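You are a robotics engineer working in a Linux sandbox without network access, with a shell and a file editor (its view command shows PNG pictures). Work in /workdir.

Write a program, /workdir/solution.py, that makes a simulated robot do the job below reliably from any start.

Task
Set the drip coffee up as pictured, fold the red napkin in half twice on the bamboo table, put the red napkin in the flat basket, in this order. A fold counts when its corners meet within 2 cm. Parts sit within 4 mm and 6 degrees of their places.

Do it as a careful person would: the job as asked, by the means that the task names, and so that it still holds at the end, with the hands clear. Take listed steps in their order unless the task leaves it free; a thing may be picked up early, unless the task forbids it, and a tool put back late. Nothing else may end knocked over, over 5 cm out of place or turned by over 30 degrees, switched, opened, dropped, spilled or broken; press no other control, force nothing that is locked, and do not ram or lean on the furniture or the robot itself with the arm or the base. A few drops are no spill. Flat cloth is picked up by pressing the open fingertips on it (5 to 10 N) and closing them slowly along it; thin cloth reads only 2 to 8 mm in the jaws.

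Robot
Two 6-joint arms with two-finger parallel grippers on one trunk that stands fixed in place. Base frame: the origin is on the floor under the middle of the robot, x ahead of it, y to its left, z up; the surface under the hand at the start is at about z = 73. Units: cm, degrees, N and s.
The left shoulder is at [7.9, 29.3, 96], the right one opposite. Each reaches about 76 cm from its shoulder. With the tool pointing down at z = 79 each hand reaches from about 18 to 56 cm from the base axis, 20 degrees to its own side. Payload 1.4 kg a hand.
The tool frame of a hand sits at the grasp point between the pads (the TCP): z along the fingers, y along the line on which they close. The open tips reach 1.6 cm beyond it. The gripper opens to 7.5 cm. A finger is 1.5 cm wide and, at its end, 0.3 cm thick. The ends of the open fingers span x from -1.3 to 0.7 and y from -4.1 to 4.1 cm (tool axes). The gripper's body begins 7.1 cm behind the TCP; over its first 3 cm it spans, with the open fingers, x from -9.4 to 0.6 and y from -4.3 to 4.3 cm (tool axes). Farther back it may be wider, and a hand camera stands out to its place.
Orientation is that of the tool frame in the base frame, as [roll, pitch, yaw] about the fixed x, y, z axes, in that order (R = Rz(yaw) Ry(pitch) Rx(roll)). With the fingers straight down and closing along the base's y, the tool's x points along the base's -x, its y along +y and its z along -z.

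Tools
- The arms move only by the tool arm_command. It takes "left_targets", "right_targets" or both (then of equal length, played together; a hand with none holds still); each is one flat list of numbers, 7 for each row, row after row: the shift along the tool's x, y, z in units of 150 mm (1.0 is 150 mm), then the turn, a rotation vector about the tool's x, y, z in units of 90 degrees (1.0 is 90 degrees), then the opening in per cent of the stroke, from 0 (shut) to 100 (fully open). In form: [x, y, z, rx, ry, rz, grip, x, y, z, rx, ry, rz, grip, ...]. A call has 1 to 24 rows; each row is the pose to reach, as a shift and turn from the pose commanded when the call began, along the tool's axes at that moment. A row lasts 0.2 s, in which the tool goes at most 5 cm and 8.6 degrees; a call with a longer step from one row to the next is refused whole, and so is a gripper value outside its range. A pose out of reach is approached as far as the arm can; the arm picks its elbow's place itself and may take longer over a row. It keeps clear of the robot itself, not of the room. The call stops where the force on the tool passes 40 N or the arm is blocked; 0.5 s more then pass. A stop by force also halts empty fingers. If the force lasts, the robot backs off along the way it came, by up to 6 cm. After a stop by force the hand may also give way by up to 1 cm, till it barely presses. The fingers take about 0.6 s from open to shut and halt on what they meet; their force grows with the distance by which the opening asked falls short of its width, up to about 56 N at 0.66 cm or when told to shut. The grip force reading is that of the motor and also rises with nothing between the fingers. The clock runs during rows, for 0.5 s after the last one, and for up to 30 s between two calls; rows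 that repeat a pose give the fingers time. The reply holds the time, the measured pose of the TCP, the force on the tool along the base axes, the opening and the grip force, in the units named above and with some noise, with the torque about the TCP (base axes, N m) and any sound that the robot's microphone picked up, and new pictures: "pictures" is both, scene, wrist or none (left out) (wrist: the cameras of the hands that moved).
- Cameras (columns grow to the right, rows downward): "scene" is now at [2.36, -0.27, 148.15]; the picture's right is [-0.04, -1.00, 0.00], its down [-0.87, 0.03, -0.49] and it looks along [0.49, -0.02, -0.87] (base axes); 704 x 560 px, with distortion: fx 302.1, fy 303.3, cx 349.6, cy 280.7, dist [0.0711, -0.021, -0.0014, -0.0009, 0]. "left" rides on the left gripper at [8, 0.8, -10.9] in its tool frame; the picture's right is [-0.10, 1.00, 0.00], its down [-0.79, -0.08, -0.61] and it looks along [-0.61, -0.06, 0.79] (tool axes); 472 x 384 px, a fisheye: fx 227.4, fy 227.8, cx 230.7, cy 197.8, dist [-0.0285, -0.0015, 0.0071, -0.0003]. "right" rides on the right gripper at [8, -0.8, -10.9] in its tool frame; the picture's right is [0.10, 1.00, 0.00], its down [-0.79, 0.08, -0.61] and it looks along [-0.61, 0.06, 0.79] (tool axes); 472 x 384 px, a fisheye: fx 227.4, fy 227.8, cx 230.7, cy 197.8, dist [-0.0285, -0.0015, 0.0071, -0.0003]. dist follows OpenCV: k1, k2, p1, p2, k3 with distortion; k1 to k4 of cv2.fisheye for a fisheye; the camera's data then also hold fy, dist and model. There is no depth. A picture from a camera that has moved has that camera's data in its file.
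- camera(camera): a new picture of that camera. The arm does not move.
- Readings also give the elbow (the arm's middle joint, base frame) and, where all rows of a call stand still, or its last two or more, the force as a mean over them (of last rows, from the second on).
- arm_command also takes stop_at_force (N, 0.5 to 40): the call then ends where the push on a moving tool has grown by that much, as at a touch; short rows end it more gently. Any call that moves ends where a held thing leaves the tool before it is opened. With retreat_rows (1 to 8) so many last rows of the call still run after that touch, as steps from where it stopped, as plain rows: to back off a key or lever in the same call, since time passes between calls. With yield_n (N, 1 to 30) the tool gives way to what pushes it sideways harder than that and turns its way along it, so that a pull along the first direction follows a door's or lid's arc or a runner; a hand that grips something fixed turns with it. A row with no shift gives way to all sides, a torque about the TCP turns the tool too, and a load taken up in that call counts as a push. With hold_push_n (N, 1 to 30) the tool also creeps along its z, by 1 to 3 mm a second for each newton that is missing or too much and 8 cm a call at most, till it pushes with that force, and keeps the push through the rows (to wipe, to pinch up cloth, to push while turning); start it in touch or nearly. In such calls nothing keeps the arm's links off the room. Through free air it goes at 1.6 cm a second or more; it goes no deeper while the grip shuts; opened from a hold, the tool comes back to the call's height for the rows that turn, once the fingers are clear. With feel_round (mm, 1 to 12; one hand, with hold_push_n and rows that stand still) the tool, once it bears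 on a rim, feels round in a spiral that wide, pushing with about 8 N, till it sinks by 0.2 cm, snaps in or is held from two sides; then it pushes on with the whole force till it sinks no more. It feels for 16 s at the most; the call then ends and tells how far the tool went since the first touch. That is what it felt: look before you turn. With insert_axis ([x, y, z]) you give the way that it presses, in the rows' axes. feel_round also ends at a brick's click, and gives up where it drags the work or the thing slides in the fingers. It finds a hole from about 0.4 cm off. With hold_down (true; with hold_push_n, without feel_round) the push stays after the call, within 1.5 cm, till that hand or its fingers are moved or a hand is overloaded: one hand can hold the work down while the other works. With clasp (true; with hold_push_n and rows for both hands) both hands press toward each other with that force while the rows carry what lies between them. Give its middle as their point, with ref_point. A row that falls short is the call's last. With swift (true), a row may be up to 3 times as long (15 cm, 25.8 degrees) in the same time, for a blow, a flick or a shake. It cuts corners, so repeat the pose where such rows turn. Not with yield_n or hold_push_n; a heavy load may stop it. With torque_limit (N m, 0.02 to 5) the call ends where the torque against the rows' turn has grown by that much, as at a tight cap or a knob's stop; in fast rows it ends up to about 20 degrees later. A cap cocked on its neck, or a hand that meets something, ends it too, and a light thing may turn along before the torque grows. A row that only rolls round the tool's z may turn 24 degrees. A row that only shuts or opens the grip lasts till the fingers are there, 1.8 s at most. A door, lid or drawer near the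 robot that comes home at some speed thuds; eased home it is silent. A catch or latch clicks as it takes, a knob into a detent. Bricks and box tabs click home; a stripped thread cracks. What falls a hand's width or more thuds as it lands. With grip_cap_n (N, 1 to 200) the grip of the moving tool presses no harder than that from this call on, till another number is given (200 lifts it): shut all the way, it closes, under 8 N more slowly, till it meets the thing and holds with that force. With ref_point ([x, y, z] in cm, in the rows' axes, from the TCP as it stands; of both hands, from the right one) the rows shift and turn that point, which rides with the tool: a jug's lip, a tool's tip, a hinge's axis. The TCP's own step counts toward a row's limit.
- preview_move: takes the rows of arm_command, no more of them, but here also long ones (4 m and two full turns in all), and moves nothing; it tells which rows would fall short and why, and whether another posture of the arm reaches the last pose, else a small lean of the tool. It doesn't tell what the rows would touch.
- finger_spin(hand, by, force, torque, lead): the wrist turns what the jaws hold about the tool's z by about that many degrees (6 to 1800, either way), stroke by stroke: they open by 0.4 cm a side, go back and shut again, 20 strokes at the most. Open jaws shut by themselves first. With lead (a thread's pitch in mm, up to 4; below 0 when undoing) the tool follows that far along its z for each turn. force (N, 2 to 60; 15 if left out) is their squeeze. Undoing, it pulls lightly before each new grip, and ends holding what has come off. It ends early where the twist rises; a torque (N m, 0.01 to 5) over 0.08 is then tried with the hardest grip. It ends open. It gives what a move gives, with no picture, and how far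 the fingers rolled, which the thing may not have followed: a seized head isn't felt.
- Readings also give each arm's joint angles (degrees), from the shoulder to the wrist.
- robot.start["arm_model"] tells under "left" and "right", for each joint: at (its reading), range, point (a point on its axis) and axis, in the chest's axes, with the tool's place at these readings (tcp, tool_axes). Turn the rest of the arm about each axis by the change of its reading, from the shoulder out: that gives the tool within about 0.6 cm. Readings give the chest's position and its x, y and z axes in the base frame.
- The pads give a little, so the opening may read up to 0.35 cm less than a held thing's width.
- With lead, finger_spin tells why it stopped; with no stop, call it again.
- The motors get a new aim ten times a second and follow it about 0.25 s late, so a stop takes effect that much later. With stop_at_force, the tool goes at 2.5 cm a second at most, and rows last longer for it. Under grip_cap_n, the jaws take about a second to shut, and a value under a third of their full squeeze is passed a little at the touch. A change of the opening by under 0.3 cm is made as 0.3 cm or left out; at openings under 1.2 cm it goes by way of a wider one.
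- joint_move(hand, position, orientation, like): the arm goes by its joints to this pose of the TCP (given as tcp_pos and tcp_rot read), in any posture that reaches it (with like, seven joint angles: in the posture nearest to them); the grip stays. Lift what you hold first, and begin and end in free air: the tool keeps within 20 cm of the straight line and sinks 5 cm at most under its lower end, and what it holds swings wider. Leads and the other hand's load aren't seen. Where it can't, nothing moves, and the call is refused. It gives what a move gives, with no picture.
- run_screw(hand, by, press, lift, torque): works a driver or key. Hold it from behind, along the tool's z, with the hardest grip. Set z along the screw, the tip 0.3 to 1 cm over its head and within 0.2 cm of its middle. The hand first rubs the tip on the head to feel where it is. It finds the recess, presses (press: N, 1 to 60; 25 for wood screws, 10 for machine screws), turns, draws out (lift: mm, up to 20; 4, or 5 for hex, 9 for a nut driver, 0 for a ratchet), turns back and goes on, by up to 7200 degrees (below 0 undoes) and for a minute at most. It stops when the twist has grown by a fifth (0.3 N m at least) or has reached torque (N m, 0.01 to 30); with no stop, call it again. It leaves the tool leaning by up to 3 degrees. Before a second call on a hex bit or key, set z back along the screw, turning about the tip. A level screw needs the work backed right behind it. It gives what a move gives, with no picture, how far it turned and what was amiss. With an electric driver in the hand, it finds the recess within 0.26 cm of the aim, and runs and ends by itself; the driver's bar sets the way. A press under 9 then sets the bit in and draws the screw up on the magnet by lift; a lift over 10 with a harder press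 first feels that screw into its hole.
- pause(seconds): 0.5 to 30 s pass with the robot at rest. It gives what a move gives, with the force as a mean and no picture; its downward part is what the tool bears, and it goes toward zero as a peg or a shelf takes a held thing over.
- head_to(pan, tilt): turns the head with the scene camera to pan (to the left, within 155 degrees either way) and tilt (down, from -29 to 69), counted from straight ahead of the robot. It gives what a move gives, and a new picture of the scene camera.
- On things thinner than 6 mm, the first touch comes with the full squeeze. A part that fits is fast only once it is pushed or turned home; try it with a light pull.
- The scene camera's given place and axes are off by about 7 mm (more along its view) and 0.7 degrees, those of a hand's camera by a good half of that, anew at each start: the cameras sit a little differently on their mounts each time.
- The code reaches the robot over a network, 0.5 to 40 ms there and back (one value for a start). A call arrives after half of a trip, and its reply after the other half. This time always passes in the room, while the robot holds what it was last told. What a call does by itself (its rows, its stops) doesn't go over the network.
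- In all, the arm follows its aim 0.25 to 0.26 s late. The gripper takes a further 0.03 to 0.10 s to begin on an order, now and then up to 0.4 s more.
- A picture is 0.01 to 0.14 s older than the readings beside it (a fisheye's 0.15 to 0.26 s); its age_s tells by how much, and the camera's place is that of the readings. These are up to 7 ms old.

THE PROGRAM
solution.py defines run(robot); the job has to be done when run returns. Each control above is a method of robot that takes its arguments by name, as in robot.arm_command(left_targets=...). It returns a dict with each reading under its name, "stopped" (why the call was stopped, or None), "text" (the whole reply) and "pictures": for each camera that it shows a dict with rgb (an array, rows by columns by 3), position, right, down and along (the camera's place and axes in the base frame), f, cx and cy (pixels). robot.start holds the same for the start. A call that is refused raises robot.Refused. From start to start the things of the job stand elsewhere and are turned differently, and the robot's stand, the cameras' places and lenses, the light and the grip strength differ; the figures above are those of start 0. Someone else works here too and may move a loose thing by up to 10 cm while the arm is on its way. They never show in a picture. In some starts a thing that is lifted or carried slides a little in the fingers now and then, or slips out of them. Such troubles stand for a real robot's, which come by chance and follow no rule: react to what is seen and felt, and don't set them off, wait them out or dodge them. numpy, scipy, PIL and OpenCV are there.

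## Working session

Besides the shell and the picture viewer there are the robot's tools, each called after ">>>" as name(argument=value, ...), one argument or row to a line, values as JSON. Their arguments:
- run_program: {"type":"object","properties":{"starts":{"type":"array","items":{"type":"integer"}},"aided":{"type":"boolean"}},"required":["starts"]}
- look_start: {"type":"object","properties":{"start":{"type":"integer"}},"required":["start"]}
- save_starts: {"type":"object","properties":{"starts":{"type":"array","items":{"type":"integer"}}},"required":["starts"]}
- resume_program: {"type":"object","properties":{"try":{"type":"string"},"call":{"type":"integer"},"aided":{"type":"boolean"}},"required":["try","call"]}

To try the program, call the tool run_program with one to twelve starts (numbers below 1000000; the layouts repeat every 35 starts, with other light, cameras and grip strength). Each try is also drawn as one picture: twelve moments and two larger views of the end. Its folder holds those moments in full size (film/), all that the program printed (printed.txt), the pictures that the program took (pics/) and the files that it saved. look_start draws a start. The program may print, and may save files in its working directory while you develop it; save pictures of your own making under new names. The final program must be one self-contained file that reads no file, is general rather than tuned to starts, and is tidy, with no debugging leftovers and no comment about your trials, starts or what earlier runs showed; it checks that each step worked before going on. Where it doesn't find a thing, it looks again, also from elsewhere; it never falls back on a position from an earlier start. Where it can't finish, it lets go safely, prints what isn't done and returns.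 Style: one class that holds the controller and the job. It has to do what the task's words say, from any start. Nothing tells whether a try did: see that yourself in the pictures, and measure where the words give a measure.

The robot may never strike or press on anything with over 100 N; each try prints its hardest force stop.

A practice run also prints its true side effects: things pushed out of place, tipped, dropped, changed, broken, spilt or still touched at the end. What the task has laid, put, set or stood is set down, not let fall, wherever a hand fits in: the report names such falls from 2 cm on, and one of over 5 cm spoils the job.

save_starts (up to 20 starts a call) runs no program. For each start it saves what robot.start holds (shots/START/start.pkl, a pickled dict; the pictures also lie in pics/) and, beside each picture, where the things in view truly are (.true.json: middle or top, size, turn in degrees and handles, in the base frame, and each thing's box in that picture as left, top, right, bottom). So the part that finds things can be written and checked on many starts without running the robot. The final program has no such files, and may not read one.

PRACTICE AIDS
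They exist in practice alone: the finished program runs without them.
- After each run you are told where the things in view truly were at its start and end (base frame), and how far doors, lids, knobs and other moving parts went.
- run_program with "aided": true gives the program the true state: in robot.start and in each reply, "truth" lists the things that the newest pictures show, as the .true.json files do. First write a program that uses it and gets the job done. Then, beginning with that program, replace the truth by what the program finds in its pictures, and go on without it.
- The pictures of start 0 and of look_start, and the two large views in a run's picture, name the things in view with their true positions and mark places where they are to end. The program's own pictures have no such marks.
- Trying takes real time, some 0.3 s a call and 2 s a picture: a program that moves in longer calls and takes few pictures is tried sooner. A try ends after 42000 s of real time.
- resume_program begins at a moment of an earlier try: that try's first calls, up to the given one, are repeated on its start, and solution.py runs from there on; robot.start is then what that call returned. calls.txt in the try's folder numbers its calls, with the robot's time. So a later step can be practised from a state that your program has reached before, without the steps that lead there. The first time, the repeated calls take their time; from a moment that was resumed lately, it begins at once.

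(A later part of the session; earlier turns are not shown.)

```bash
cd /workdir; cat src/70_napkin.py
```

```text
    # ------------------------------------------------------------ the napkin

    def find_napkin(self):
        """Looks the table over and finds the napkin; returns its length along its yaw and its width."""
        self.survey()
        picture, eye = self.pictures['scene'], self.eye('scene')
        spots = cloth_spots(picture, eye)
        if len(spots) * PITCH ** 2 < 100:
            raise RuntimeError('not found: napkin')
        self.corners, frame = cloth_corners(spots, self.yaw)
        self.cloth, self.yaw = spots[::7], heading(frame[:2, 0])
        self.edge = self.edge or table_edge(picture, eye, frame[1, 3])
        return np.ptp(carry(invert(frame), spots)[:, :2], axis=0)

    def fit_open_napkin(self):
        for quarter in range(4):
            yaw = heading(self.corners[2:].sum(0) - self.corners[:2].sum(0)) + 90 * quarter
            self.put('napkin', flat_frame(self.cloth.mean(0), yaw), [0.5, 0.5, 0.02, 0.1, 0.1, 2])
            if self.see('scene', 'napkin'):
                self.corners = np.roll(carry(self.pose('napkin'), CORNERS), quarter, 0)
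                return
        del self.anchor['napkin']

    def spot_corner(self, hand, frame, side, within):
        """The shift that puts a frame on a corner in a hand's last picture, or None. The cloth lies toward x and side."""
        picture, eye = self.pictures[hand], self.eye(hand)
        spots = carry(invert(frame), cloth_spots(picture, eye))[:, :2] * [1, side]
        spots = spots[(abs(spots - 1.5) < within + 2).all(1)]
        if len(spots) < 40:
            return None
        corner = spots[np.argmin(spots.sum(1))]
        for axis in (0, 1):
            along = spots[abs(spots[:, 1 - axis] - corner[1 - axis] - 1.3) < 0.7]
            corner[axis] = np.quantile(along[:, axis], 0.02) if len(along) else corner[axis]
        found = frame @ shift(corner[0], side * corner[1])
        around = carry(invert(eye) @ found, [[x, side * y, 0] for x, y in itertools.product((-0.9, 0, 1), repeat=2)])
        if abs(corner).max() < within and sample(picture['clear'], project(picture, around)).min() > 0.9:
            return (found - frame)[:3, 3]
        return None

    def spot_edges(self, hand, frame, side, within):
        """Does the same by the edges that meet at the corner, which a finger may hide."""
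        spots = carry(invert(frame), cloth_spots(self.pictures[hand], self.eye(hand)))[:, :2] * [1, side]
        spots = spots[(spots < 10).all(1)]
        corner = np.quantile(spots, 0.015, axis=0) if len(spots) * PITCH ** 2 > 35 else np.full(2, np.inf)
        return frame[:3, :2] @ (corner * [1, side]) if abs(corner).max() < within else None

    def track(self, frames, doubts, side, hem=True):
        """Corrects the hands' frames on their corners; a corner not yet seen moves with the other."""
        spot = self.spot_corner if hem else self.spot_edges
        steps = {hand: spot(hand, frames[hand], side * SIDE[hand], doubt) for hand, doubt in doubts.items()}
        for (hand, step), other in zip(steps.items(), reversed(steps.values())):
            if step is not None:
                frames[hand], doubts[hand] = shift(*step) @ frames[hand], max(doubts[hand] / 2, 1.5)
            elif other is not None and doubts[hand] > 3:
                frames[hand] = shift(*other) @ frames[hand]
            else:
                doubts[hand] = min(1.5 * doubts[hand], 6)

    def lead(self, *aims, level=(), upright=10, onward=(0, 0, 0), **options):
        """Moves the hands' fingertips through spots, each hand tilted so that it has room there and a step onward."""
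        ways = {hand: [] for hand in aims[0]}
        for aim in aims:
            tools, tilts = ease(aim, self.poses(), self.tilts, level, self.tools(), 0, upright, onward)
            self.tilts.update(tilts)
            for hand, way in ways.items():
                way.append(self.reading_for(hand, tools[hand]))
        if not self.glide(ways, **options):
            for hand in ways:
                self.settle(hand)
            self.glide({hand: way[-1:] for hand, way in ways.items()}, **options)
            if self.reading['stopped'] or max(norm((tools[hand] - self.tool(hand))[:3, 3]) for hand in ways) > 3:
                raise RuntimeError('the arms did not get to where they were sent')
        return tools

    def press(self, ways, shares, force):
        """Presses open fingers down and rolls each hand until both bear, the one toward its way the more by a share."""
        rolls, steps = dict.fromkeys(ways, 0.0), dict.fromkeys(ways, 1.2)
        for tries in range(V['levels']):
            rows = {}
            for hand, roll in rolls.items():
                tips = shift(*carry(self.aim[hand], TIPS)) @ turn(2, heading(ways[hand]))
                rows[hand] = [(tips @ turn(1, roll) @ invert(tips) @ self.aim[hand], self.gap[hand])] * (5 if tries else 10)
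            self.play(rows, hold_push_n=force)
            for hand, before in rolls.items():
                miss = shares[hand] - self.lever(hand, ways[hand]) / (self.gap[hand] / 2)
                steps[hand] *= 0.6 if miss * before < 0 else 1
                rolls[hand] = np.sign(miss) * steps[hand] * (abs(miss) > 0.5)
            self.levelled(ways, rolls)
            if not any(rolls.values()):
                break
        for hand in (hand for hand, roll in rolls.items() if shares[hand] and not roll):
            self.learn(lambda x: self.on_table(hand, ways[hand], x), hand)

    def on_table(self, hand, way, x):
        """The misfit of a pressed hand whose finger toward way stands on the cloth, and the other on the table."""
        tool = self.tool(hand, x)
        roll = np.degrees(tool[2, 1]) * np.sign(tool[:3, 1] @ way)
        return np.array([(carry(tool, TIPS)[2] - TABLE - 0.05) / 0.25, (roll - 1.3) / 1.0])

    def lever(self, hand, way):
        """How far toward way from the middle of the fingertips the table bears on them."""
        push = np.array(self.reading[hand + '_force'])
        moment = 100 * np.array(self.reading[hand + '_moment']) - np.cross(self.tool(hand)[:3, :3] @ TIPS, push)
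        return moment @ np.cross(way, [0, 0, 1]) / max(push[2], 3)

    def levelled(self, *args):
        pass

    def holds_cloth(self, hand):
        return self.gap[hand] == 0 and 0.07 < self.reading[hand + '_finger_gap'] < 2.0 and not self.load(hand)

    def pinch(self, frames, doubts, facings, spots, layers, upright=10, across=()):
        """Gathers cloth between the fingers and lifts it a little. Returns where in their frames the hands hold it.

        Each hand has a frame on a corner, with x into the cloth, and a spot in it. There its inner finger stands, while
        the outer one sweeps up the hem from the table. The hands in across close across the corner, round their spots.
        """
        def way(hand):
            return (frames[hand] @ turn(2, -45 * SIDE[hand] * (hand in across)))[:3, 0]

        def aim(hand):
            return carry(frames[hand], [*spots[hand], 0]) - way(hand) * gaps[hand] / 2 * hem[hand], heading(way(hand)) + 90 * facings[hand]

        def over(hand, z):
            (spot, yaw), (swing, lean, _) = aim(hand), self.tilts[hand]
            back = z * np.tan(np.radians(lean)) + 0.012 * lean
            return tips_pose(spot + carry(turn(2, yaw + swing), [-back, 0, z]), yaw + swing, lean, -(1 + 0.8 * layers) * hem[hand] * facings[hand])

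        def tilt(guesses):
            self.tilts.update(ease({hand: aim(hand) for hand in frames}, self.poses(), guesses, frames, self.tools(), max(gaps.values()), upright)[1])

        def closing(hand, start, share):
            pose, gap = gathering(self.aim[hand], way(hand), start, start * share, V['thick'] * (layers - 1) * hem[hand], V['follow'] * hem[hand])
            drift = V['drift'] * (layers == 2) * (0.6 + 2.4 * np.tan(np.radians(self.tilts[hand][1]))) * (start - gap) / gaps[hand]
            return shift(*carry(turn(2, aim(hand)[1]), [-drift, 0, 0])) @ pose, gap

        height, hem = 0.5 * layers - 0.3, {hand: hand not in across for hand in frames}
        gaps = {hand: V['gap1'] if hem[hand] else min(2.83 * spots[hand][0] + V['wider'], 7.4) for hand in frames}
        tilt(None)
        for hand in frames:
            self.travel(hand, over(hand, 9), gap=gaps[hand], look=True)
        for z in (height + 4, height + 1):
            self.track(frames, doubts, 1, layers < 4)
            tilt(self.tilts)
            self.glide({hand: [self.reading_for(hand, over(hand, z))] for hand in frames}, speed=2.0, look=True)
        self.anchor.pop('napkin', None)
        self.track(frames, doubts, 1, layers < 4)
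        if max(doubts.values()) >= 6:
            raise RuntimeError("the napkin's corner is not where it was")
        for hand, _ in itertools.product(frames, range(2)):
            if norm((over(hand, height + 0.7) - self.tool(hand))[:2, 3]) > 0.2:
                self.nudge(hand, over(hand, height + 0.7))
        held = {hand: spots[hand] + (carry(self.tool(hand), TIPS) - carry(over(hand, height + 0.7), TIPS)) @ frame[:3, :2]
                for hand, frame in frames.items()}
        self.press({hand: way(hand) for hand in frames}, {hand: V['share'][layers > 1] * hem[hand] for hand in frames}, V['force'])
        self.pressed(frames, held, spots, V['force'])
        for _ in range(4):
            starts = {hand: self.reading[hand + '_finger_gap'] for hand in frames}
            shares = [*np.linspace(1, 0, int(max(starts.values()) / 0.35) + 2)[1:], 0, 0]
            if self.play({hand: [closing(hand, starts[hand], share) for share in shares] for hand in frames}, look=True, hold_push_n=V['force']):
                break
        self.rise(frames, 3, 0)
        if not all(map(self.holds_cloth, frames)):
            raise RuntimeError('the fingers did not catch the napkin')
        return held

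    def pressed(self, frames, held, deep, force):
        self.play({hand: [(self.aim[hand], self.gap[hand])] for hand in frames}, look=True, hold_push_n=force)

    def near_corners(self):
        """A frame in the middle of the near side with x along the napkin, and like frames on that side's ends."""
        yaw = heading(self.corners[2:].sum(0) - self.corners[:2].sum(0))
        return flat_frame(self.corners[:2].mean(0), yaw), {hand: flat_frame(corner, yaw) for hand, corner in zip(SIDE, self.corners)}

    def align(self, tools):
        for (hand, goal), _ in itertools.product(tools.items(), range(2)):
            if abs(goal - self.tool(hand))[:3, 3].max() > 0.25:
                self.nudge(hand, goal)

    def slacken(self, frames):
        """Shifts the hands' frames toward each other, by more than the taut cloth holds the hands back."""
        way = turn(2, heading(carry(self.tool('left'), TIPS) - carry(self.tool('right'), TIPS)))[:3, 0]
        pull = np.mean([side * way @ (self.read(hand) - self.aim[hand])[:3, 3] for hand, side in SIDE.items()])
        for hand, side in SIDE.items():
            frames[hand] = shift(*side * way * (pull + V['slack']) * (pull > 0.15)) @ frames[hand]

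    def open_toward(self, moves, opening):
        """Opens the fingers while each hand makes a small move."""
        shares = [*np.linspace(0, 1, int(4 + max(map(norm, moves.values()))) + 1)[1:], 1]
        if not self.play({hand: [(shift(*move * share) @ self.aim[hand], opening * share) for share in shares] for hand, move in moves.items()}, look=True):
            self.play({hand: [(self.aim[hand], opening)] * 3 for hand in moves}, look=True)

    def rise(self, hands, height, gap=None):
        self.glide({hand: [shift(z=height) @ self.aim[hand]] for hand in hands}, gap=gap, speed=1.5, look=True)
        for hand in hands:
            self.settle(hand)

    def touch(self, aims, onward, gap=0.0, roll=0.0):
        """Presses fingertips on the cloth at spots, the hands leaning as little as lets them move onward."""
        ends = {hand: (spot + onward, yaw) for hand, (spot, yaw) in aims.items()}
        self.tilts.update(ease(ends, self.poses(), None, aims, self.tools(), 3, V['lean4'])[1])
        for z in (6, 2.2):
            poses = {}
            for hand, (spot, yaw) in aims.items():
                swing, lean, _ = self.tilts[hand]
                poses[hand] = tips_pose(spot + carry(turn(2, yaw + swing), [-z * np.tan(np.radians(lean)), 0, z]), yaw + swing, lean, roll)
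            self.glide({hand: [self.reading_for(hand, pose)] for hand, pose in poses.items()}, gap=gap, speed=2.0, look=z < 3)
        self.align(poses)
        self.play({hand: [(self.aim[hand], gap)] * 10 for hand in aims}, look=True, hold_push_n=V['force2'])

    def smooth(self, hand, corner, inset, facing):
        """Strokes a creased hem flat toward a corner, a frame with x into the cloth.

        One finger holds the cloth down while the other, a little higher, opens over the hem.
        """
        way, start, lift = corner[:3, 0], V['gap4'], V['lift4']
        spot = carry(corner, [V['behind'] - start / 2, inset, 0])
        self.touch({hand: (spot, heading(way) + 90 * facing)}, -3 * way, start, facing * np.degrees(lift / (start + 0.3)))
        gaps = np.minimum(np.arange(start + 0.4, V['behind'] + V['past'] + 0.8, 0.4), V['behind'] + V['past'])
        self.play({hand: [gathering(self.aim[hand], way, start, gap, -lift, V['follow4']) for gap in gaps]}, look=True, hold_push_n=V['force2'])

    def slide(self, aims, way):
        """Presses shut fingers on the napkin and draws it over the table."""
        self.touch(aims, way)
        self.glide({hand: [shift(*way) @ self.aim[hand]] for hand in aims}, speed=0.8, hold_push_n=V['force2'])
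        self.rise(aims, 8)
        self.corners += way

    def draw_back(self):
        """Slides the open napkin away from the table's edge and the trunk until there is room to pinch its near hem."""
        start, facings = self.near_corners()[0], {'left': -0.5, 'right': 0.5}
        way = start[:3, 0] * (max(self.edge + V['room1'], V['near1']) - self.corners[:2, 0].min())
        if way[0] > 1.5:
            self.anchor.pop('napkin', None)
            for hand, pose in ease(line_aims(start, 11, 12, 26, facings), self.poses())[0].items():
                self.travel(hand, pose, gap=0)
            self.slide(line_aims(start, 13, 0, 22, facings), way)

    def first_fold(self):
        """Lifts the napkin by its near corners, lays its lower half down and the upper half back on it."""
        def turned(aims):
            return {hand: (spot, yaw - V['turn1'] * (hand in across)) for hand, (spot, yaw) in aims.items()}

        def aims(frame, x, z):
            return turned(line_aims(frame, x, z, width, facings))

        def over(x, z):
            return turned({hand: (carry(frame, [V['hold1'][hand == 'right'] + x, held[hand][1] + V['bias1'][hand == 'right'], z]), heading(site[:2, 0]) + 90) for hand, frame in ends.items()})

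        self.fit_open_napkin()
        self.draw_back()
        facings, site = {'left': 1, 'right': 1}, strip_site(self.poses(), self.edge, self.corners[:, 1].max())
        start, frames = self.near_corners()
        lean, across = ease(line_aims(site, 4, 3, 27.5, facings), self.poses(), None, SIDE)[1]['left'][1], ['right'] * bool(V['cone'])
        spots = {hand: (V['cone'], V['cone']) if hand in across else (V['deep1'], SIDE[hand] * inset) for hand, inset in zip(SIDE, V['inset1'])}
        held = self.pinch(frames, dict.fromkeys(SIDE, 4), facings, spots, 1, np.clip(lean - 5, 10, V['up1']), across)
        width, hang = norm(self.corners[0] - self.corners[1]) + held['left'][1] - held['right'][1] - V['cone'], SQUARE - 2.6
        self.lead(aims(start, 4, 6), aims(start, 7, 17), aims(start, 9, hang + 2), speed=2.0, look=True)
        self.lead(*(aims(blend(start @ shift(9), site @ shift(-2), share), 0, hang + 2) for share in (0.25, 0.5, 0.75, 1)), speed=2.0, look=True)
        self.lead(aims(site, 3.5, hang - 3), aims(site, 10, hang - 10), aims(site, 17, hang - 17), speed=1.5, look=True)
        ends = {hand: site @ shift(y=-SIDE[hand] * SQUARE / 2) for hand in SIDE}
        doubts = dict.fromkeys(SIDE, 6)
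        for x, z in (*V['way1'], (0, V['low1'])):
            self.track(ends, doubts, 1)
            self.lead(over(x, z), level=SIDE if z < 5 else (), speed=1.5, look=True)
        self.slacken(ends)
        self.align(self.lead(over(0, V['low1']), level=SIDE, speed=1.0))
        self.open_toward({hand: -site[:3, 0] * V['fore1'] * (hand not in across) for hand in SIDE}, V['open1'])
        self.retire(SIDE, 6)
        self.yaw = heading(site[:2, 1])

    def flatten(self, frames):
        """Strokes along the crease that the first fold's pinch has left at the strip's near corner."""
        doubts = {'left': 5}
        for z in (9, 5):
            spot = carry(frames['left'], [3, -1.5, z])
            self.travel('left', ease({'left': (spot, heading(frames['left'][:2, 0]) - 90)}, self.poses(), None, SIDE, self.tools())[0]['left'], gap=5, look=True)
            self.track(frames, doubts, 1)
        self.smooth('left', frames['left'], -V['inset4'], -1)
        self.rise(['left'], 7)

    def pat(self, hand, spot, yaw):
        self.touch({hand: (spot, yaw)}, np.zeros(3))
        self.rise([hand], 7)

    def second_fold(self):
        """Lifts the strip's near end over to its far end."""
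        def over(x, z, hands=SIDE):
            return {hand: (carry(ends[hand], [V['land'] - x, V['wide2'] * (hand == 'right') - held[hand][1] - V['out2'], z]),
                           heading(start[:2, 0]) + 90 * facings[hand]) for hand in hands}

        facings, held = {'left': -1, 'right': 1}, {}
        start, frames = self.near_corners()
        self.flatten(frames)
        for hand in SIDE:
            held |= self.pinch({hand: frames[hand]}, {hand: 5}, facings, {hand: (V['deep2'], SIDE[hand] * V['inset2'][hand == 'right'])}, 2, V['up2'][hand == 'right'])
            if len(held) == 1:
                self.go(hand, tips_pose([*carry(self.tool(hand), TIPS)[:2], TABLE + V['wait2']], heading(start[:2, 0]) + 90 * facings[hand], V['lean2']), speed=2.0)
        back = max(self.corners[2:, 0].mean() - max(V['far'], self.edge + 18), 0)
        ends = dict.fromkeys(SIDE, flat_frame(self.corners[3] - back * start[:3, 0], heading(start[:2, 0]) + 180))
        self.lead(over(V['land'] - 24.8, 6), speed=1.5, look=True)
        self.lead(over(V['land'] - 20.8, 10), over(V['land'] - 14.3, 11), speed=1.5, look=True)
        way = start[:3, 0]
        doubts, style = {'left': 7}, dict(level=['left'], upright=V['up3'], onward=way * V['fore2'])
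        for x, z in (*V['way2'], (0, V['low2'])):
            self.track(ends, doubts, -1)
            ends['right'] = ends['left']
            self.lead(over(x, z), **style, speed=1.5, look=True)
        self.slacken(ends)
        self.align(self.lead(over(0, V['low2'], ['right']), **style, speed=1.5, look=True))
        self.open_toward({'right': way * V['fore2']}, V['open2'])
        self.retire(['right'], 7)
        self.align(self.lead(over(0, V['low4'], ['left']), **style, speed=1.5, look=True))
        spot, yaw = over(0, 0)['left']
        if V['mode'] == 1:
            self.open_toward({'left': np.zeros(3)}, 3)
            self.open_back(way)
        elif V['mode'] == 2:
            self.open_toward({'left': way * 2.0}, 7.4)
            self.comb(way)
        else:
            self.open_toward({'left': way * 1.5 + [0, 0, 0.5]}, 1.0)
        self.rise(['left'], 7)
        self.pat('left', spot + way * V['pat2'], yaw)
        self.retire(['left'], 3)

    def open_back(self, way):
        self.glide({'left': [shift(*-2.3 * way) @ self.aim['left']]}, speed=0.5, look=True)
        self.glide({'left': [shift(*0.8 * way) @ self.aim['left']]}, gap=5, speed=0.5)

    def comb(self, way, hand='left', lift=0.75):
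        tips = shift(*carry(self.aim[hand], TIPS) - way * 3.7) @ turn(2, heading(way))
        self.play({hand: [(tips @ turn(1, np.degrees(lift / 7.7)) @ invert(tips) @ self.aim[hand], 7.4)] * 8}, look=True, hold_push_n=4)
        self.play({hand: [gathering(self.aim[hand], way, 7.4, gap, -0.5, 0.5) for gap in np.linspace(7, 2.4, 12)]}, look=True, hold_push_n=4)

    def take_corners(self, hand):
        """Pinches across the folded napkin's open corner. Returns a frame under the fingers, with x away from the cloth."""
        side, frame = SIDE[hand], flat_frame(self.corners[3], self.yaw + 45 + 135 * SIDE[hand])
        self.pinch({hand: frame}, {hand: 5}, {hand: -side}, {hand: (V['deep3'], side * V['deep3'])}, 4, across=[hand])
        return flat_frame(carry(self.tool(hand), TIPS), self.yaw + 45)

    def fold(self):
        """Folds the napkin until its outline is that of four layers."""
        for _ in range(3):
            length, width = self.find_napkin()
            if max(length, width) < 21:
                return
            if length < 26 or 21 < width < 26:
                break
            (self.first_fold if width > 21 else self.second_fold)()
        raise RuntimeError('the napkin does not lie fit for folding')

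    def retire(self, hands, height, leaving=None):
        """Takes hands up off the cloth, and then those that are leaving toward their own sides."""
        self.rise(hands, height)
        aims = {}
        for hand in hands if leaving is None else leaving:
            spot, yaw = carry(self.tool(hand), TIPS), heading(-self.tool(hand)[:2, 0])
            aims[hand] = np.array([0.55 * spot[0] + 16, spot[1] - V['aside'] * SIDE[hand], TABLE + 17]), 0.6 * yaw
        if aims:
            self.lead(aims)

    def swivel(self, start, end):
        """Slides and turns the folded napkin from one frame to another under the left hand's open fingertips."""
        def way(yaw, z=0.0):
            frames = (blend(start, end, share) for share in np.linspace(0, 1, 5))
            return [tips_pose(carry(frame, [0, 0, z]), heading(frame[:2, 0]) + yaw, V['lean5']) for frame in frames]

        poses, gap = self.poses(), V['gap5']
        yaw = min(range(-180, 180, 10), key=lambda yaw: sum(norm(strains('left', pose, gap, poses)) + 0.01 * abs(joints('left', pose)[5]) for pose in way(yaw)))
        self.travel('left', way(yaw, 7)[0], gap=gap, look=True)
        self.go('left', way(yaw, 2.5)[0], speed=2.0)
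        for share in np.linspace(0, 1, V['stages'] + 1)[1:]:
            self.press({'left': self.tool('left')[:3, 1] * [1, 1, 0]}, {'left': 0}, V['force5'])
            before = blend(start, end, share - 1 / V['stages'])
            steps = (blend(start, end, share - rest / V['stages']) for rest in (0.5, 0))
            self.go('left', *(step @ invert(before) @ self.tool('left') for step in steps), speed=V['speed5'], look=True, hold_push_n=V['force5'])
        self.retire(['left'], 7)
        self.yaw += 0.8 * untwist(invert(start) @ end)[5]

    def line_up(self):
        """Brings the folded napkin before the server, within the right hand's reach and with its open corner ahead."""
        x = self.edge + V['lane']
        for _ in range(3):
            start = flat_frame(self.cloth.mean(0), self.yaw)
            end = flat_frame([x, max(30 - np.sqrt(49 ** 2 - (x - 6) ** 2), -8)], self.yaw if V['hang'] else V['yaw5'])
            if norm((end - start)[:3, 3]) < 5 and abs(untwist(invert(start) @ end)[5]) < 20:
                return
            self.swivel(start, end)
            self.find_napkin()

    def draw_into_basket(self):
        """Draws the folded napkin by its corners over the table and along the basket's diagonal over the rim."""
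        start, basket = self.take_corners('right'), self.pose('basket')
        end = flat_frame(basket[:3, 3], (heading(basket[:2, 0]) + 45) % 90 - 90)
        if V['hang']:
            self.lead(trail('right', start, -1, 7), trail('right', start, -5, 15), trail('right', start, -8, 22), upright=30, speed=1.5, look=True)
            self.lead(trail('right', flat_frame([self.edge + 9, end[1, 3] + 18], 0), 0, 23), trail('right', end, -8, 23), upright=30, speed=1.5, look=True)
            self.lead(trail('right', end, -7.5, 19), trail('right', end, 0, 11), upright=25, speed=1.0, look=True)
        else:
            x = max(self.edge + V['lane'] - 1.5, 27)
            bend = flat_frame(carry(end, [(x - end[0, 3]) / end[0, 0], 0, 0]), -70)
            gate = flat_frame([x + 1, min(max(bend[1, 3] + 5, end[1, 3] + 16), start[1, 3] - 4)], -80)
            self.lead(trail('right', start, 2, V['high4']), trail('right', gate, 0, V['high4']), speed=V['speed3'], look=True)
            self.lead(trail('right', bend, 0, V['high5']), speed=V['speed3'], look=True)
        self.lead(trail('right', end, 4, V['high5']), trail('right', end, V['end3'] - 1, V['high5'] - 1.5), speed=V['speed3'], look=True)
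        self.align(self.lead(trail('right', end, V['end3'], V['low3'] + 0.5), level=['right'], speed=1.0, look=True))
        self.open_toward({'right': np.zeros(3)}, V['open3'])
        self.rise(['right'], 8)
        self.yaw = heading(end[:2, 0]) - 45

    def share_in_basket(self):
        self.find_napkin()
        return np.mean(abs(carry(invert(self.pose('basket')), self.cloth)[:, :2]).max(1) < 11)

    def stow(self):
        if self.share_in_basket() < 0.1:
            self.line_up()
            self.draw_into_basket()
        if self.share_in_basket() < 0.9:
            raise RuntimeError('the napkin does not lie in the basket')
```

```bash
cd /workdir; cat src/45_cloth.py src/80_run.py; cat tmp/x2.py tmp/vars.py tmp/dbg.py
```

```text
# ---------------------------------------------------------------- how the hands hold cloth

SQUARE = 30.3


def strains(hand, pose, gap, poses):
    """What speaks against a pose: joint limits, reach and nearby things."""
    farther = shift(*2.5 * outward(hand, pose[:3, 3])) @ pose
    short = norm((links(hand, joints(hand, farther))[-1] - farther)[:3, 3])
    room = min(clearance([pose], gap, poses, ('table', 'basket')),
               clearance([shift(z=z) @ pose for z in (0, 2, 4, 6)], gap, {name: poses[name] for name in STACKING}) - 0.5)
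    return np.array([max(6 - leeway(hand, pose), 0) / 2.2 + 2 * short, 1.7 * max(1.5 - room, 0)])


def ease(aims, poses, guesses=None, level=(), fixed=None, gap=0.0, upright=10, onward=(0, 0, 0)):
    """For each hand's spot and yaw, the tool's pose with the least swing, lean and roll that reach it with ease.

    Also returns these tilts. The hands in level keep both fingertips equally high. fixed holds the pose of a hand that stays.
    """
    def unpack(values):
        tilts = {hand: tilt * [1, 1, hand not in level] for hand, tilt in zip(aims, values.reshape(-1, 3))}
        return {hand: tips_pose(spot, yaw + tilts[hand][0], *tilts[hand][1:]) for hand, (spot, yaw) in aims.items()}, tilts

    def faults(values):
        tools, tilts = unpack(values)
        both = {**(fixed or {}), **tools}
        parts = [[1.7 * max(margin - room_between(both), 0) if len(both) > 1 else 0]]
        for hand, tilt in tilts.items():
            parts += [(tilt - [0, upright, 0]) / ([15, 10, 1] if hand in level else [30, 40, 30]), strains(hand, shift(*onward) @ tools[hand], gap, poses)]
        return np.concatenate(parts)

    margin = 1.8 + 0.15 * max(np.ptp([spot for spot, _ in aims.values()], axis=0).max() - 14, 0)
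    starts = [np.ravel([(guesses or {}).get(hand, (0, upright, 0)) for hand in aims]), np.tile([0, 30, 0], len(aims))]
    fits = [least_squares(faults, start + 0.1, x_scale=10, ftol=0.01, max_nfev=15) for start in starts]
    return unpack(min(fits, key=lambda fit: fit.cost).x)


def gathering(pose, way, start, gap, step, follow):
    """The pose and gap of a hand that has gone from one gap to another on cloth that lies toward way.

    It follows by a share of the change, so that the inner finger stays, and rolls to keep the outer one a step lower.
    """
    pivot = shift(*carry(pose, TIPS) + way * gap / 2) @ turn(2, heading(way))
    roll = np.degrees(step / max(start + 0.3, 1.5) - step / max(gap + 0.3, 1.5))
    return shift(*way * (start - gap) * follow) @ pivot @ turn(1, roll) @ invert(pivot) @ pose, gap


def flat_frame(point, yaw):
    return shift(*point[:2], TABLE) @ turn(2, yaw)


def line_aims(frame, x, z, width, facings):
    """Each hand's spot and yaw for holding the ends of a line, x ahead of its frame and z over it."""
    return {hand: (carry(frame, [x, -SIDE[hand] * width / 2, z]), heading(frame[:2, 0]) + 90 * facing)
            for hand, facing in facings.items()}


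def trail(hand, frame, x, z):
    """The spot and yaw of a hand that draws a corner along a frame's x."""
    return {hand: (carry(frame, [x, 0, z]), heading(frame[:2, 0]))}


def strip_site(poses, edge, limit):
    """Where the first fold's open side is laid, no farther left than limit: a frame with x toward the fold.

    The strip points at the robot, keeps off the other things, and lets the hands finish both folds within easy reach.
    """
    area = np.array([[x, y, 0, 2.5] for x in np.linspace(0, 19, 5) for y in np.linspace(-15, 15, 7)])
    sites = []
    for slant, y in itertools.product(range(10, 31, 4), range(-10, 36)):
        site = flat_frame([0, y], slant - 90)
        site = shift(max(edge + V['margin'], 26) - carry(site, area[:, :3])[:, 0].min()) @ site
        balls = np.column_stack([carry(site, area[:, :3]), area[:, 3]])
        room = min(distance(balls, name, pose) for name, pose in poses.items() if name in RINGS)
        reaches = [norm(carry(site, spot)[:2] - [6, -30 * SIDE[hand]])
                   for hand, spot in (('left', [4.5, 14, 0]), ('right', [28, 0, 0]), ('right', [3.5, -14, 0]))]
        sites.append((np.sum(np.maximum(np.subtract(reaches, [56, 48, 50]), 0) ** 2) / 10 + slant / 10 + abs(y - 10) / 50
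                      + 10 * max(-room, 0) + 5 * max(balls[:, 1].max() - limit, 0), len(sites), site))
    return min(sites)[2]

    # ------------------------------------------------------------ the whole job

    def release(self):
        """Sets down what the hands hold, and lets go."""
        pinching = [hand for hand in SIDE if self.holds_cloth(hand)]
        if pinching:
            for hand in pinching:
                self.settle(hand)
            drop = min(clearance([self.tool(hand)], 0, self.poses()) for hand in pinching) - 2
            self.glide({hand: [shift(z=-max(drop, 0)) @ self.aim[hand]] for hand in pinching}, speed=1.5)
        for hand in SIDE:
            if self.load(hand):
                name = self.load(hand)[0]
                self.go(hand, shift(z=STACKING[name][2] + 1.5) @ self.tool(hand), speed=1.0)
                self.stand(name, hand, *self.origin)
            elif self.gap[hand] == 0:
                self.fingers(hand, min(self.reading[hand + '_finger_gap'] + 2, STROKE))
                self.withdraw(hand, 3)

    def attempt(self, step, *arguments):
        """Does a step of the job; after a trouble it lets go, looks and tries again. Tells whether it is done."""
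        for tries in range(6):
            try:
                if tries:
                    self.release()
                    self.survey()
                step(*arguments)
                return True
            except (RuntimeError, self.robot.Refused) as trouble:
                print(trouble)
        return False

    def begin(self):
        self.find_napkin()
        self.fixtures['card'] = shift(*self.pose('server')[:3, 3]) @ CARD

    def finish(self):
        self.release()
        for hand in sorted(SIDE, key=lambda hand: self.read(hand)[0, 3]):
            self.park(hand)

    def run(self):
        for hand in SIDE:
            self.see_fingers(hand, self.robot.start['pictures'][hand])
        steps = [('finding the things', self.begin), ('making room', self.make_room),
                 *((f'setting up the {name}', self.place, name) for name in STACKING),
                 ('folding the napkin', self.fold), ('putting the napkin in the basket', self.stow)]
        while steps and self.attempt(*steps[0][1:]):
            del steps[0]
        for _ in range(2):
            with contextlib.suppress(RuntimeError, self.robot.Refused):
                self.finish()
        print('Not done: ' + ', '.join(words for words, *_ in steps) if steps else 'Done.')


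def run(robot):
    Job(robot).run()

import os
K=os.getcwd().split('start')[-1]
V=dict(aside=17,levels=8,slack=.25,force=8,force2=6,share=(.2,-.1),follow=.4,margin=3.7,room1=3,near1=27,gap1=5,deep1=3.5,up1=24,way1=((8,6.5),(3,3.2)),hold1=(3.4,3.1),inset1=(1.4,1.2),bias1=(-.4,.3),low1=2,thick=.15,open1=3,fore1=.9,cone=0,turn1=35,wider=1.6,drift=.7,wide2=13.5,up2=(6,13),up3=22,wait2=1.3,lean2=44,out2=0,deep2=3.5,inset2=(.8,1.2),far=47,land=0,low4=.9,mode=3,pat2=1,low2=1.6,way2=((-7,6.5),(-3,2.6)),open2=3,fore2=1.5,behind=6.9,past=.5,gap4=1.3,lift4=.2,follow4=.55,inset4=1.6,lean4=4,deep3=2.1,high3=5,fore3=4,low3=1.8,open3=4,pat=1,lean5=3,gap5=7,stages=2,force5=6,speed5=1.3,lane=10.5,yaw5=-115,hang=0,high4=4,high5=6.5,speed3=1.2,end3=8,coffee=0,cap=860,order=1,stow=0)
V.update(VARS.get(int(K.split('_')[0]),{}))
def tc(s): return np.array(s.truth['red napkin']['own_corners'])
_obs=Dbg.observe
def obs(s,c,p):
    r=_obs(s,c,p)
    if 'red napkin' in s.truth and 'tea' in s.placed:
        C=tc(s);s.P('    NAP',s.nobs-1,c[0],*(C-[0,0,73]),s.truth['red napkin'].get('lies_open'))
    return r
Dbg.observe=obs
def spot(s,hand,frame,side,within):
    f=Job.spot_corner(s,hand,frame,side,within);s.P('    hem',hand[0],within,'from',frame[:2,3],'by',f);return f
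Dbg.spot_corner=spot
def pressed(s,frames,held,deep,force):
    Job.pressed(s,frames,held,deep,force)
    for h,f in frames.items():
        t=invert(f)@s.tool(h);s.P('@ pressed',h[0],'obs',s.nobs-1,'miss',held[h]-deep[h],'z %.2f'%carry(t,TIPS)[2],'roll %.1f'%(np.degrees(t[2,1])*np.sign(t[0,1])),s.tilts.get(h))
Dbg.pressed=pressed
Dbg.levelled=lambda s,w,r:s.P('@ level',*['%s %.2f F%.0f>%.1f'%(h[0],s.lever(h,w[h])/s.gap[h]*2,s.reading[h+'_force'][2],r[h]) for h in r])
_att=Job.attempt
def att(s,step,*a):
    if step.__name__=='begin': s.P(VARS.get(int(K.split('_')[0])))
    if not V['coffee'] and step.__name__ in('place','make_room'):
        if a: s.placed.append(a[0]);s.put(a[0],seat(a[0],s.poses()),[0]*6)
        return True
    if step.__name__=='stow' and not V['stow']: raise KeyboardInterrupt('end')
    if step.__name__=='fold' and not V['coffee']:
        try: step();return True
        except RuntimeError as e: s.P('>>',e);raise KeyboardInterrupt('end')
    if step.__name__=='stow' and V.get('once',1):
        try: step();return True
        except RuntimeError as e: s.P('>>',e);s.release();s.survey();return False
    r=_att(s,step,*a)
    if not r: s.P('FAILED',step.__name__,*a)
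    if a==('tea',): s.P('COFFEE DONE at call',s.n);pickle.dump(s.state(),open('coffee.pkl','wb'))
    if not r and step.__name__ in('place','make_room'):
        with contextlib.suppress(RuntimeError): s.release()
        if a: s.placed.append(a[0]);s.missed.discard(a[0])
        return True
    return r
Dbg.attempt=att
_note=Dbg.note
def note(s,r):
    _note(s,r)
    if r['clock']>(V['cap'] if V['coffee'] else 330): raise KeyboardInterrupt('cap')
Dbg.note=note
if not V['coffee']:
    def see(s,c,name): return None if name in s.placed else _see(s,c,name)
    _see=Dbg.see;Dbg.see=see

G1=dict(mode=1,land=-1.3,fore2=-1,pat2=-1);G2=dict(mode=2,land=3,fore2=3.2,pat2=1.8);G3=dict(mode=3);S=dict(inset1=(1.4,.6))
VARS={933:G1,917:G1|S,922:G1,910:G1|S,911:G2,931:G2|S,916:G2|S,912:G2,919:G3|S,926:G3,915:G3|S,927:G3}


# ======== DEBUG WRAPPER (development only)
import pickle, time, sys, traceback, copy
np.set_printoptions(precision=2, suppress=True, linewidth=220)
NM = {'server': 'coffee server', 'basket': 'flat basket', 'phin': 'phin cup', 'tea': 'small tea cup', 'pot': 'milk pot', 'lid': 'phin lid', 'press': 'phin press', 'tumbler': 'small tumbler'}
_fit = fit_edges
SHARES = []
def fit_edges(*a):
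    r = _fit(*a); SHARES.append(r[1]); return r
class Dbg(Job):
    def __init__(s, robot):
        s.f = open('out.txt', 'w'); s.pk = open('log.pkl', 'wb'); s.truth = {}; s.n = 0; s.nobs = 0; s.t0 = time.time()
        Job.__init__(s, robot); s.take_truth(robot.start)
    def P(s, *a): print(*a, file=s.f, flush=True)
    def take_truth(s, r):
        for t in r.get('truth') or []: s.truth[t['name']] = t
    def where(s): return '>'.join(f.name for f in traceback.extract_stack() if f.name in Job.__dict__ and f.name not in ('run', 'note', 'play', 'glide', 'attempt', 'place', 'step', 'observe', 'go', 'fold', 'stow', 'glance'))[-60:]
    def state(s): return copy.deepcopy({k: v for k, v in s.__dict__.items() if k not in ('robot', 'f', 'pk', 'pictures', 'reading')} | {'reading': {k: v for k, v in s.reading.items() if k not in ('pictures', 'text')}})
    def note(s, r):
        s.n += 1; s.take_truth(r); Job.note(s, r)
    def play(s, rows, look=False, **o):
        try: return Job.play(s, rows, look, **o)
        finally: s.report(rows)
    def report(s, rows):
        r = s.reading
        for h in rows:
            s.P('#%d t%.0f w%.0f' % (s.n, r['clock'], time.time() - s.t0), s.where(), h[0], len(rows[h]), s.tool(h)[:3, 3], 'lag', (s.read(h) - s.aim[h])[:3, 3], 'F', r[h + '_force'], 'gap', r[h + '_finger_gap'], r[h + '_finger_force'], (r['stopped'] or ''.join(str(v) for k, v in r.items() if 'out of reach' in k))[:90])
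    def see(s, c, name):
        k = len(SHARES); r = Job.see(s, c, name)
        if SHARES[k:]: s.line += ' %s%s%s' % (name[:3], {True: ':', False: '!', None: '?'}[r], '/'.join('%d' % (100 * v) for v in SHARES[k:]))
        return r
    def observe(s, c, p):
        pickle.dump(dict(i=s.nobs, n=s.n, where=s.where(), cam=c, pic={k: v for k, v in p.items() if k != 'rgb'}, png=cv2.imencode('.png', p['rgb'])[1], state=s.state()), s.pk); s.pk.flush()
        s.line = ''; r = Job.observe(s, c, p); extra = ''
        for name in STACKING:
            if name in s.anchor and name not in s.placed and all(n in s.anchor for n in supports(name)):
                d = s.pose(name)[:3, 3] - seat(name, s.poses())[:3, 3]; extra = ' | %s off %s tilt %.1f' % (name, d, s.off_seat(name)[2])
                sup = STACKING[name][0]
                if NM[name] in s.truth and NM[sup] in s.truth:
                    def mid(n): return carry(s.pose(n), [0, 0, {'server': .95}.get(n) or max(b[2] for b in BODIES[n]) / 2])
                    extra += ' ERR %s ttilt %s' % (mid(name) - mid(sup) - np.subtract(s.truth[NM[name]]['centre'], s.truth[NM[sup]]['centre']), s.truth[NM[name]].get('tilt'))
                break
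        s.P('  obs%d' % s.nobs, c[0], s.line, extra); s.nobs += 1
        return r
def run(robot):
    j = Dbg(robot); import builtins
    def pr(*a, **k):
        if 'file' not in k: j.P('>>', *a)
        else: builtins.print(*a, **k)
    globals()['print'] = pr
    try: j.run()
    except (Exception, KeyboardInterrupt):
        j.P(traceback.format_exc()); print(traceback.format_exc()[-100:])
    j.P('END', j.n, time.process_time())
```

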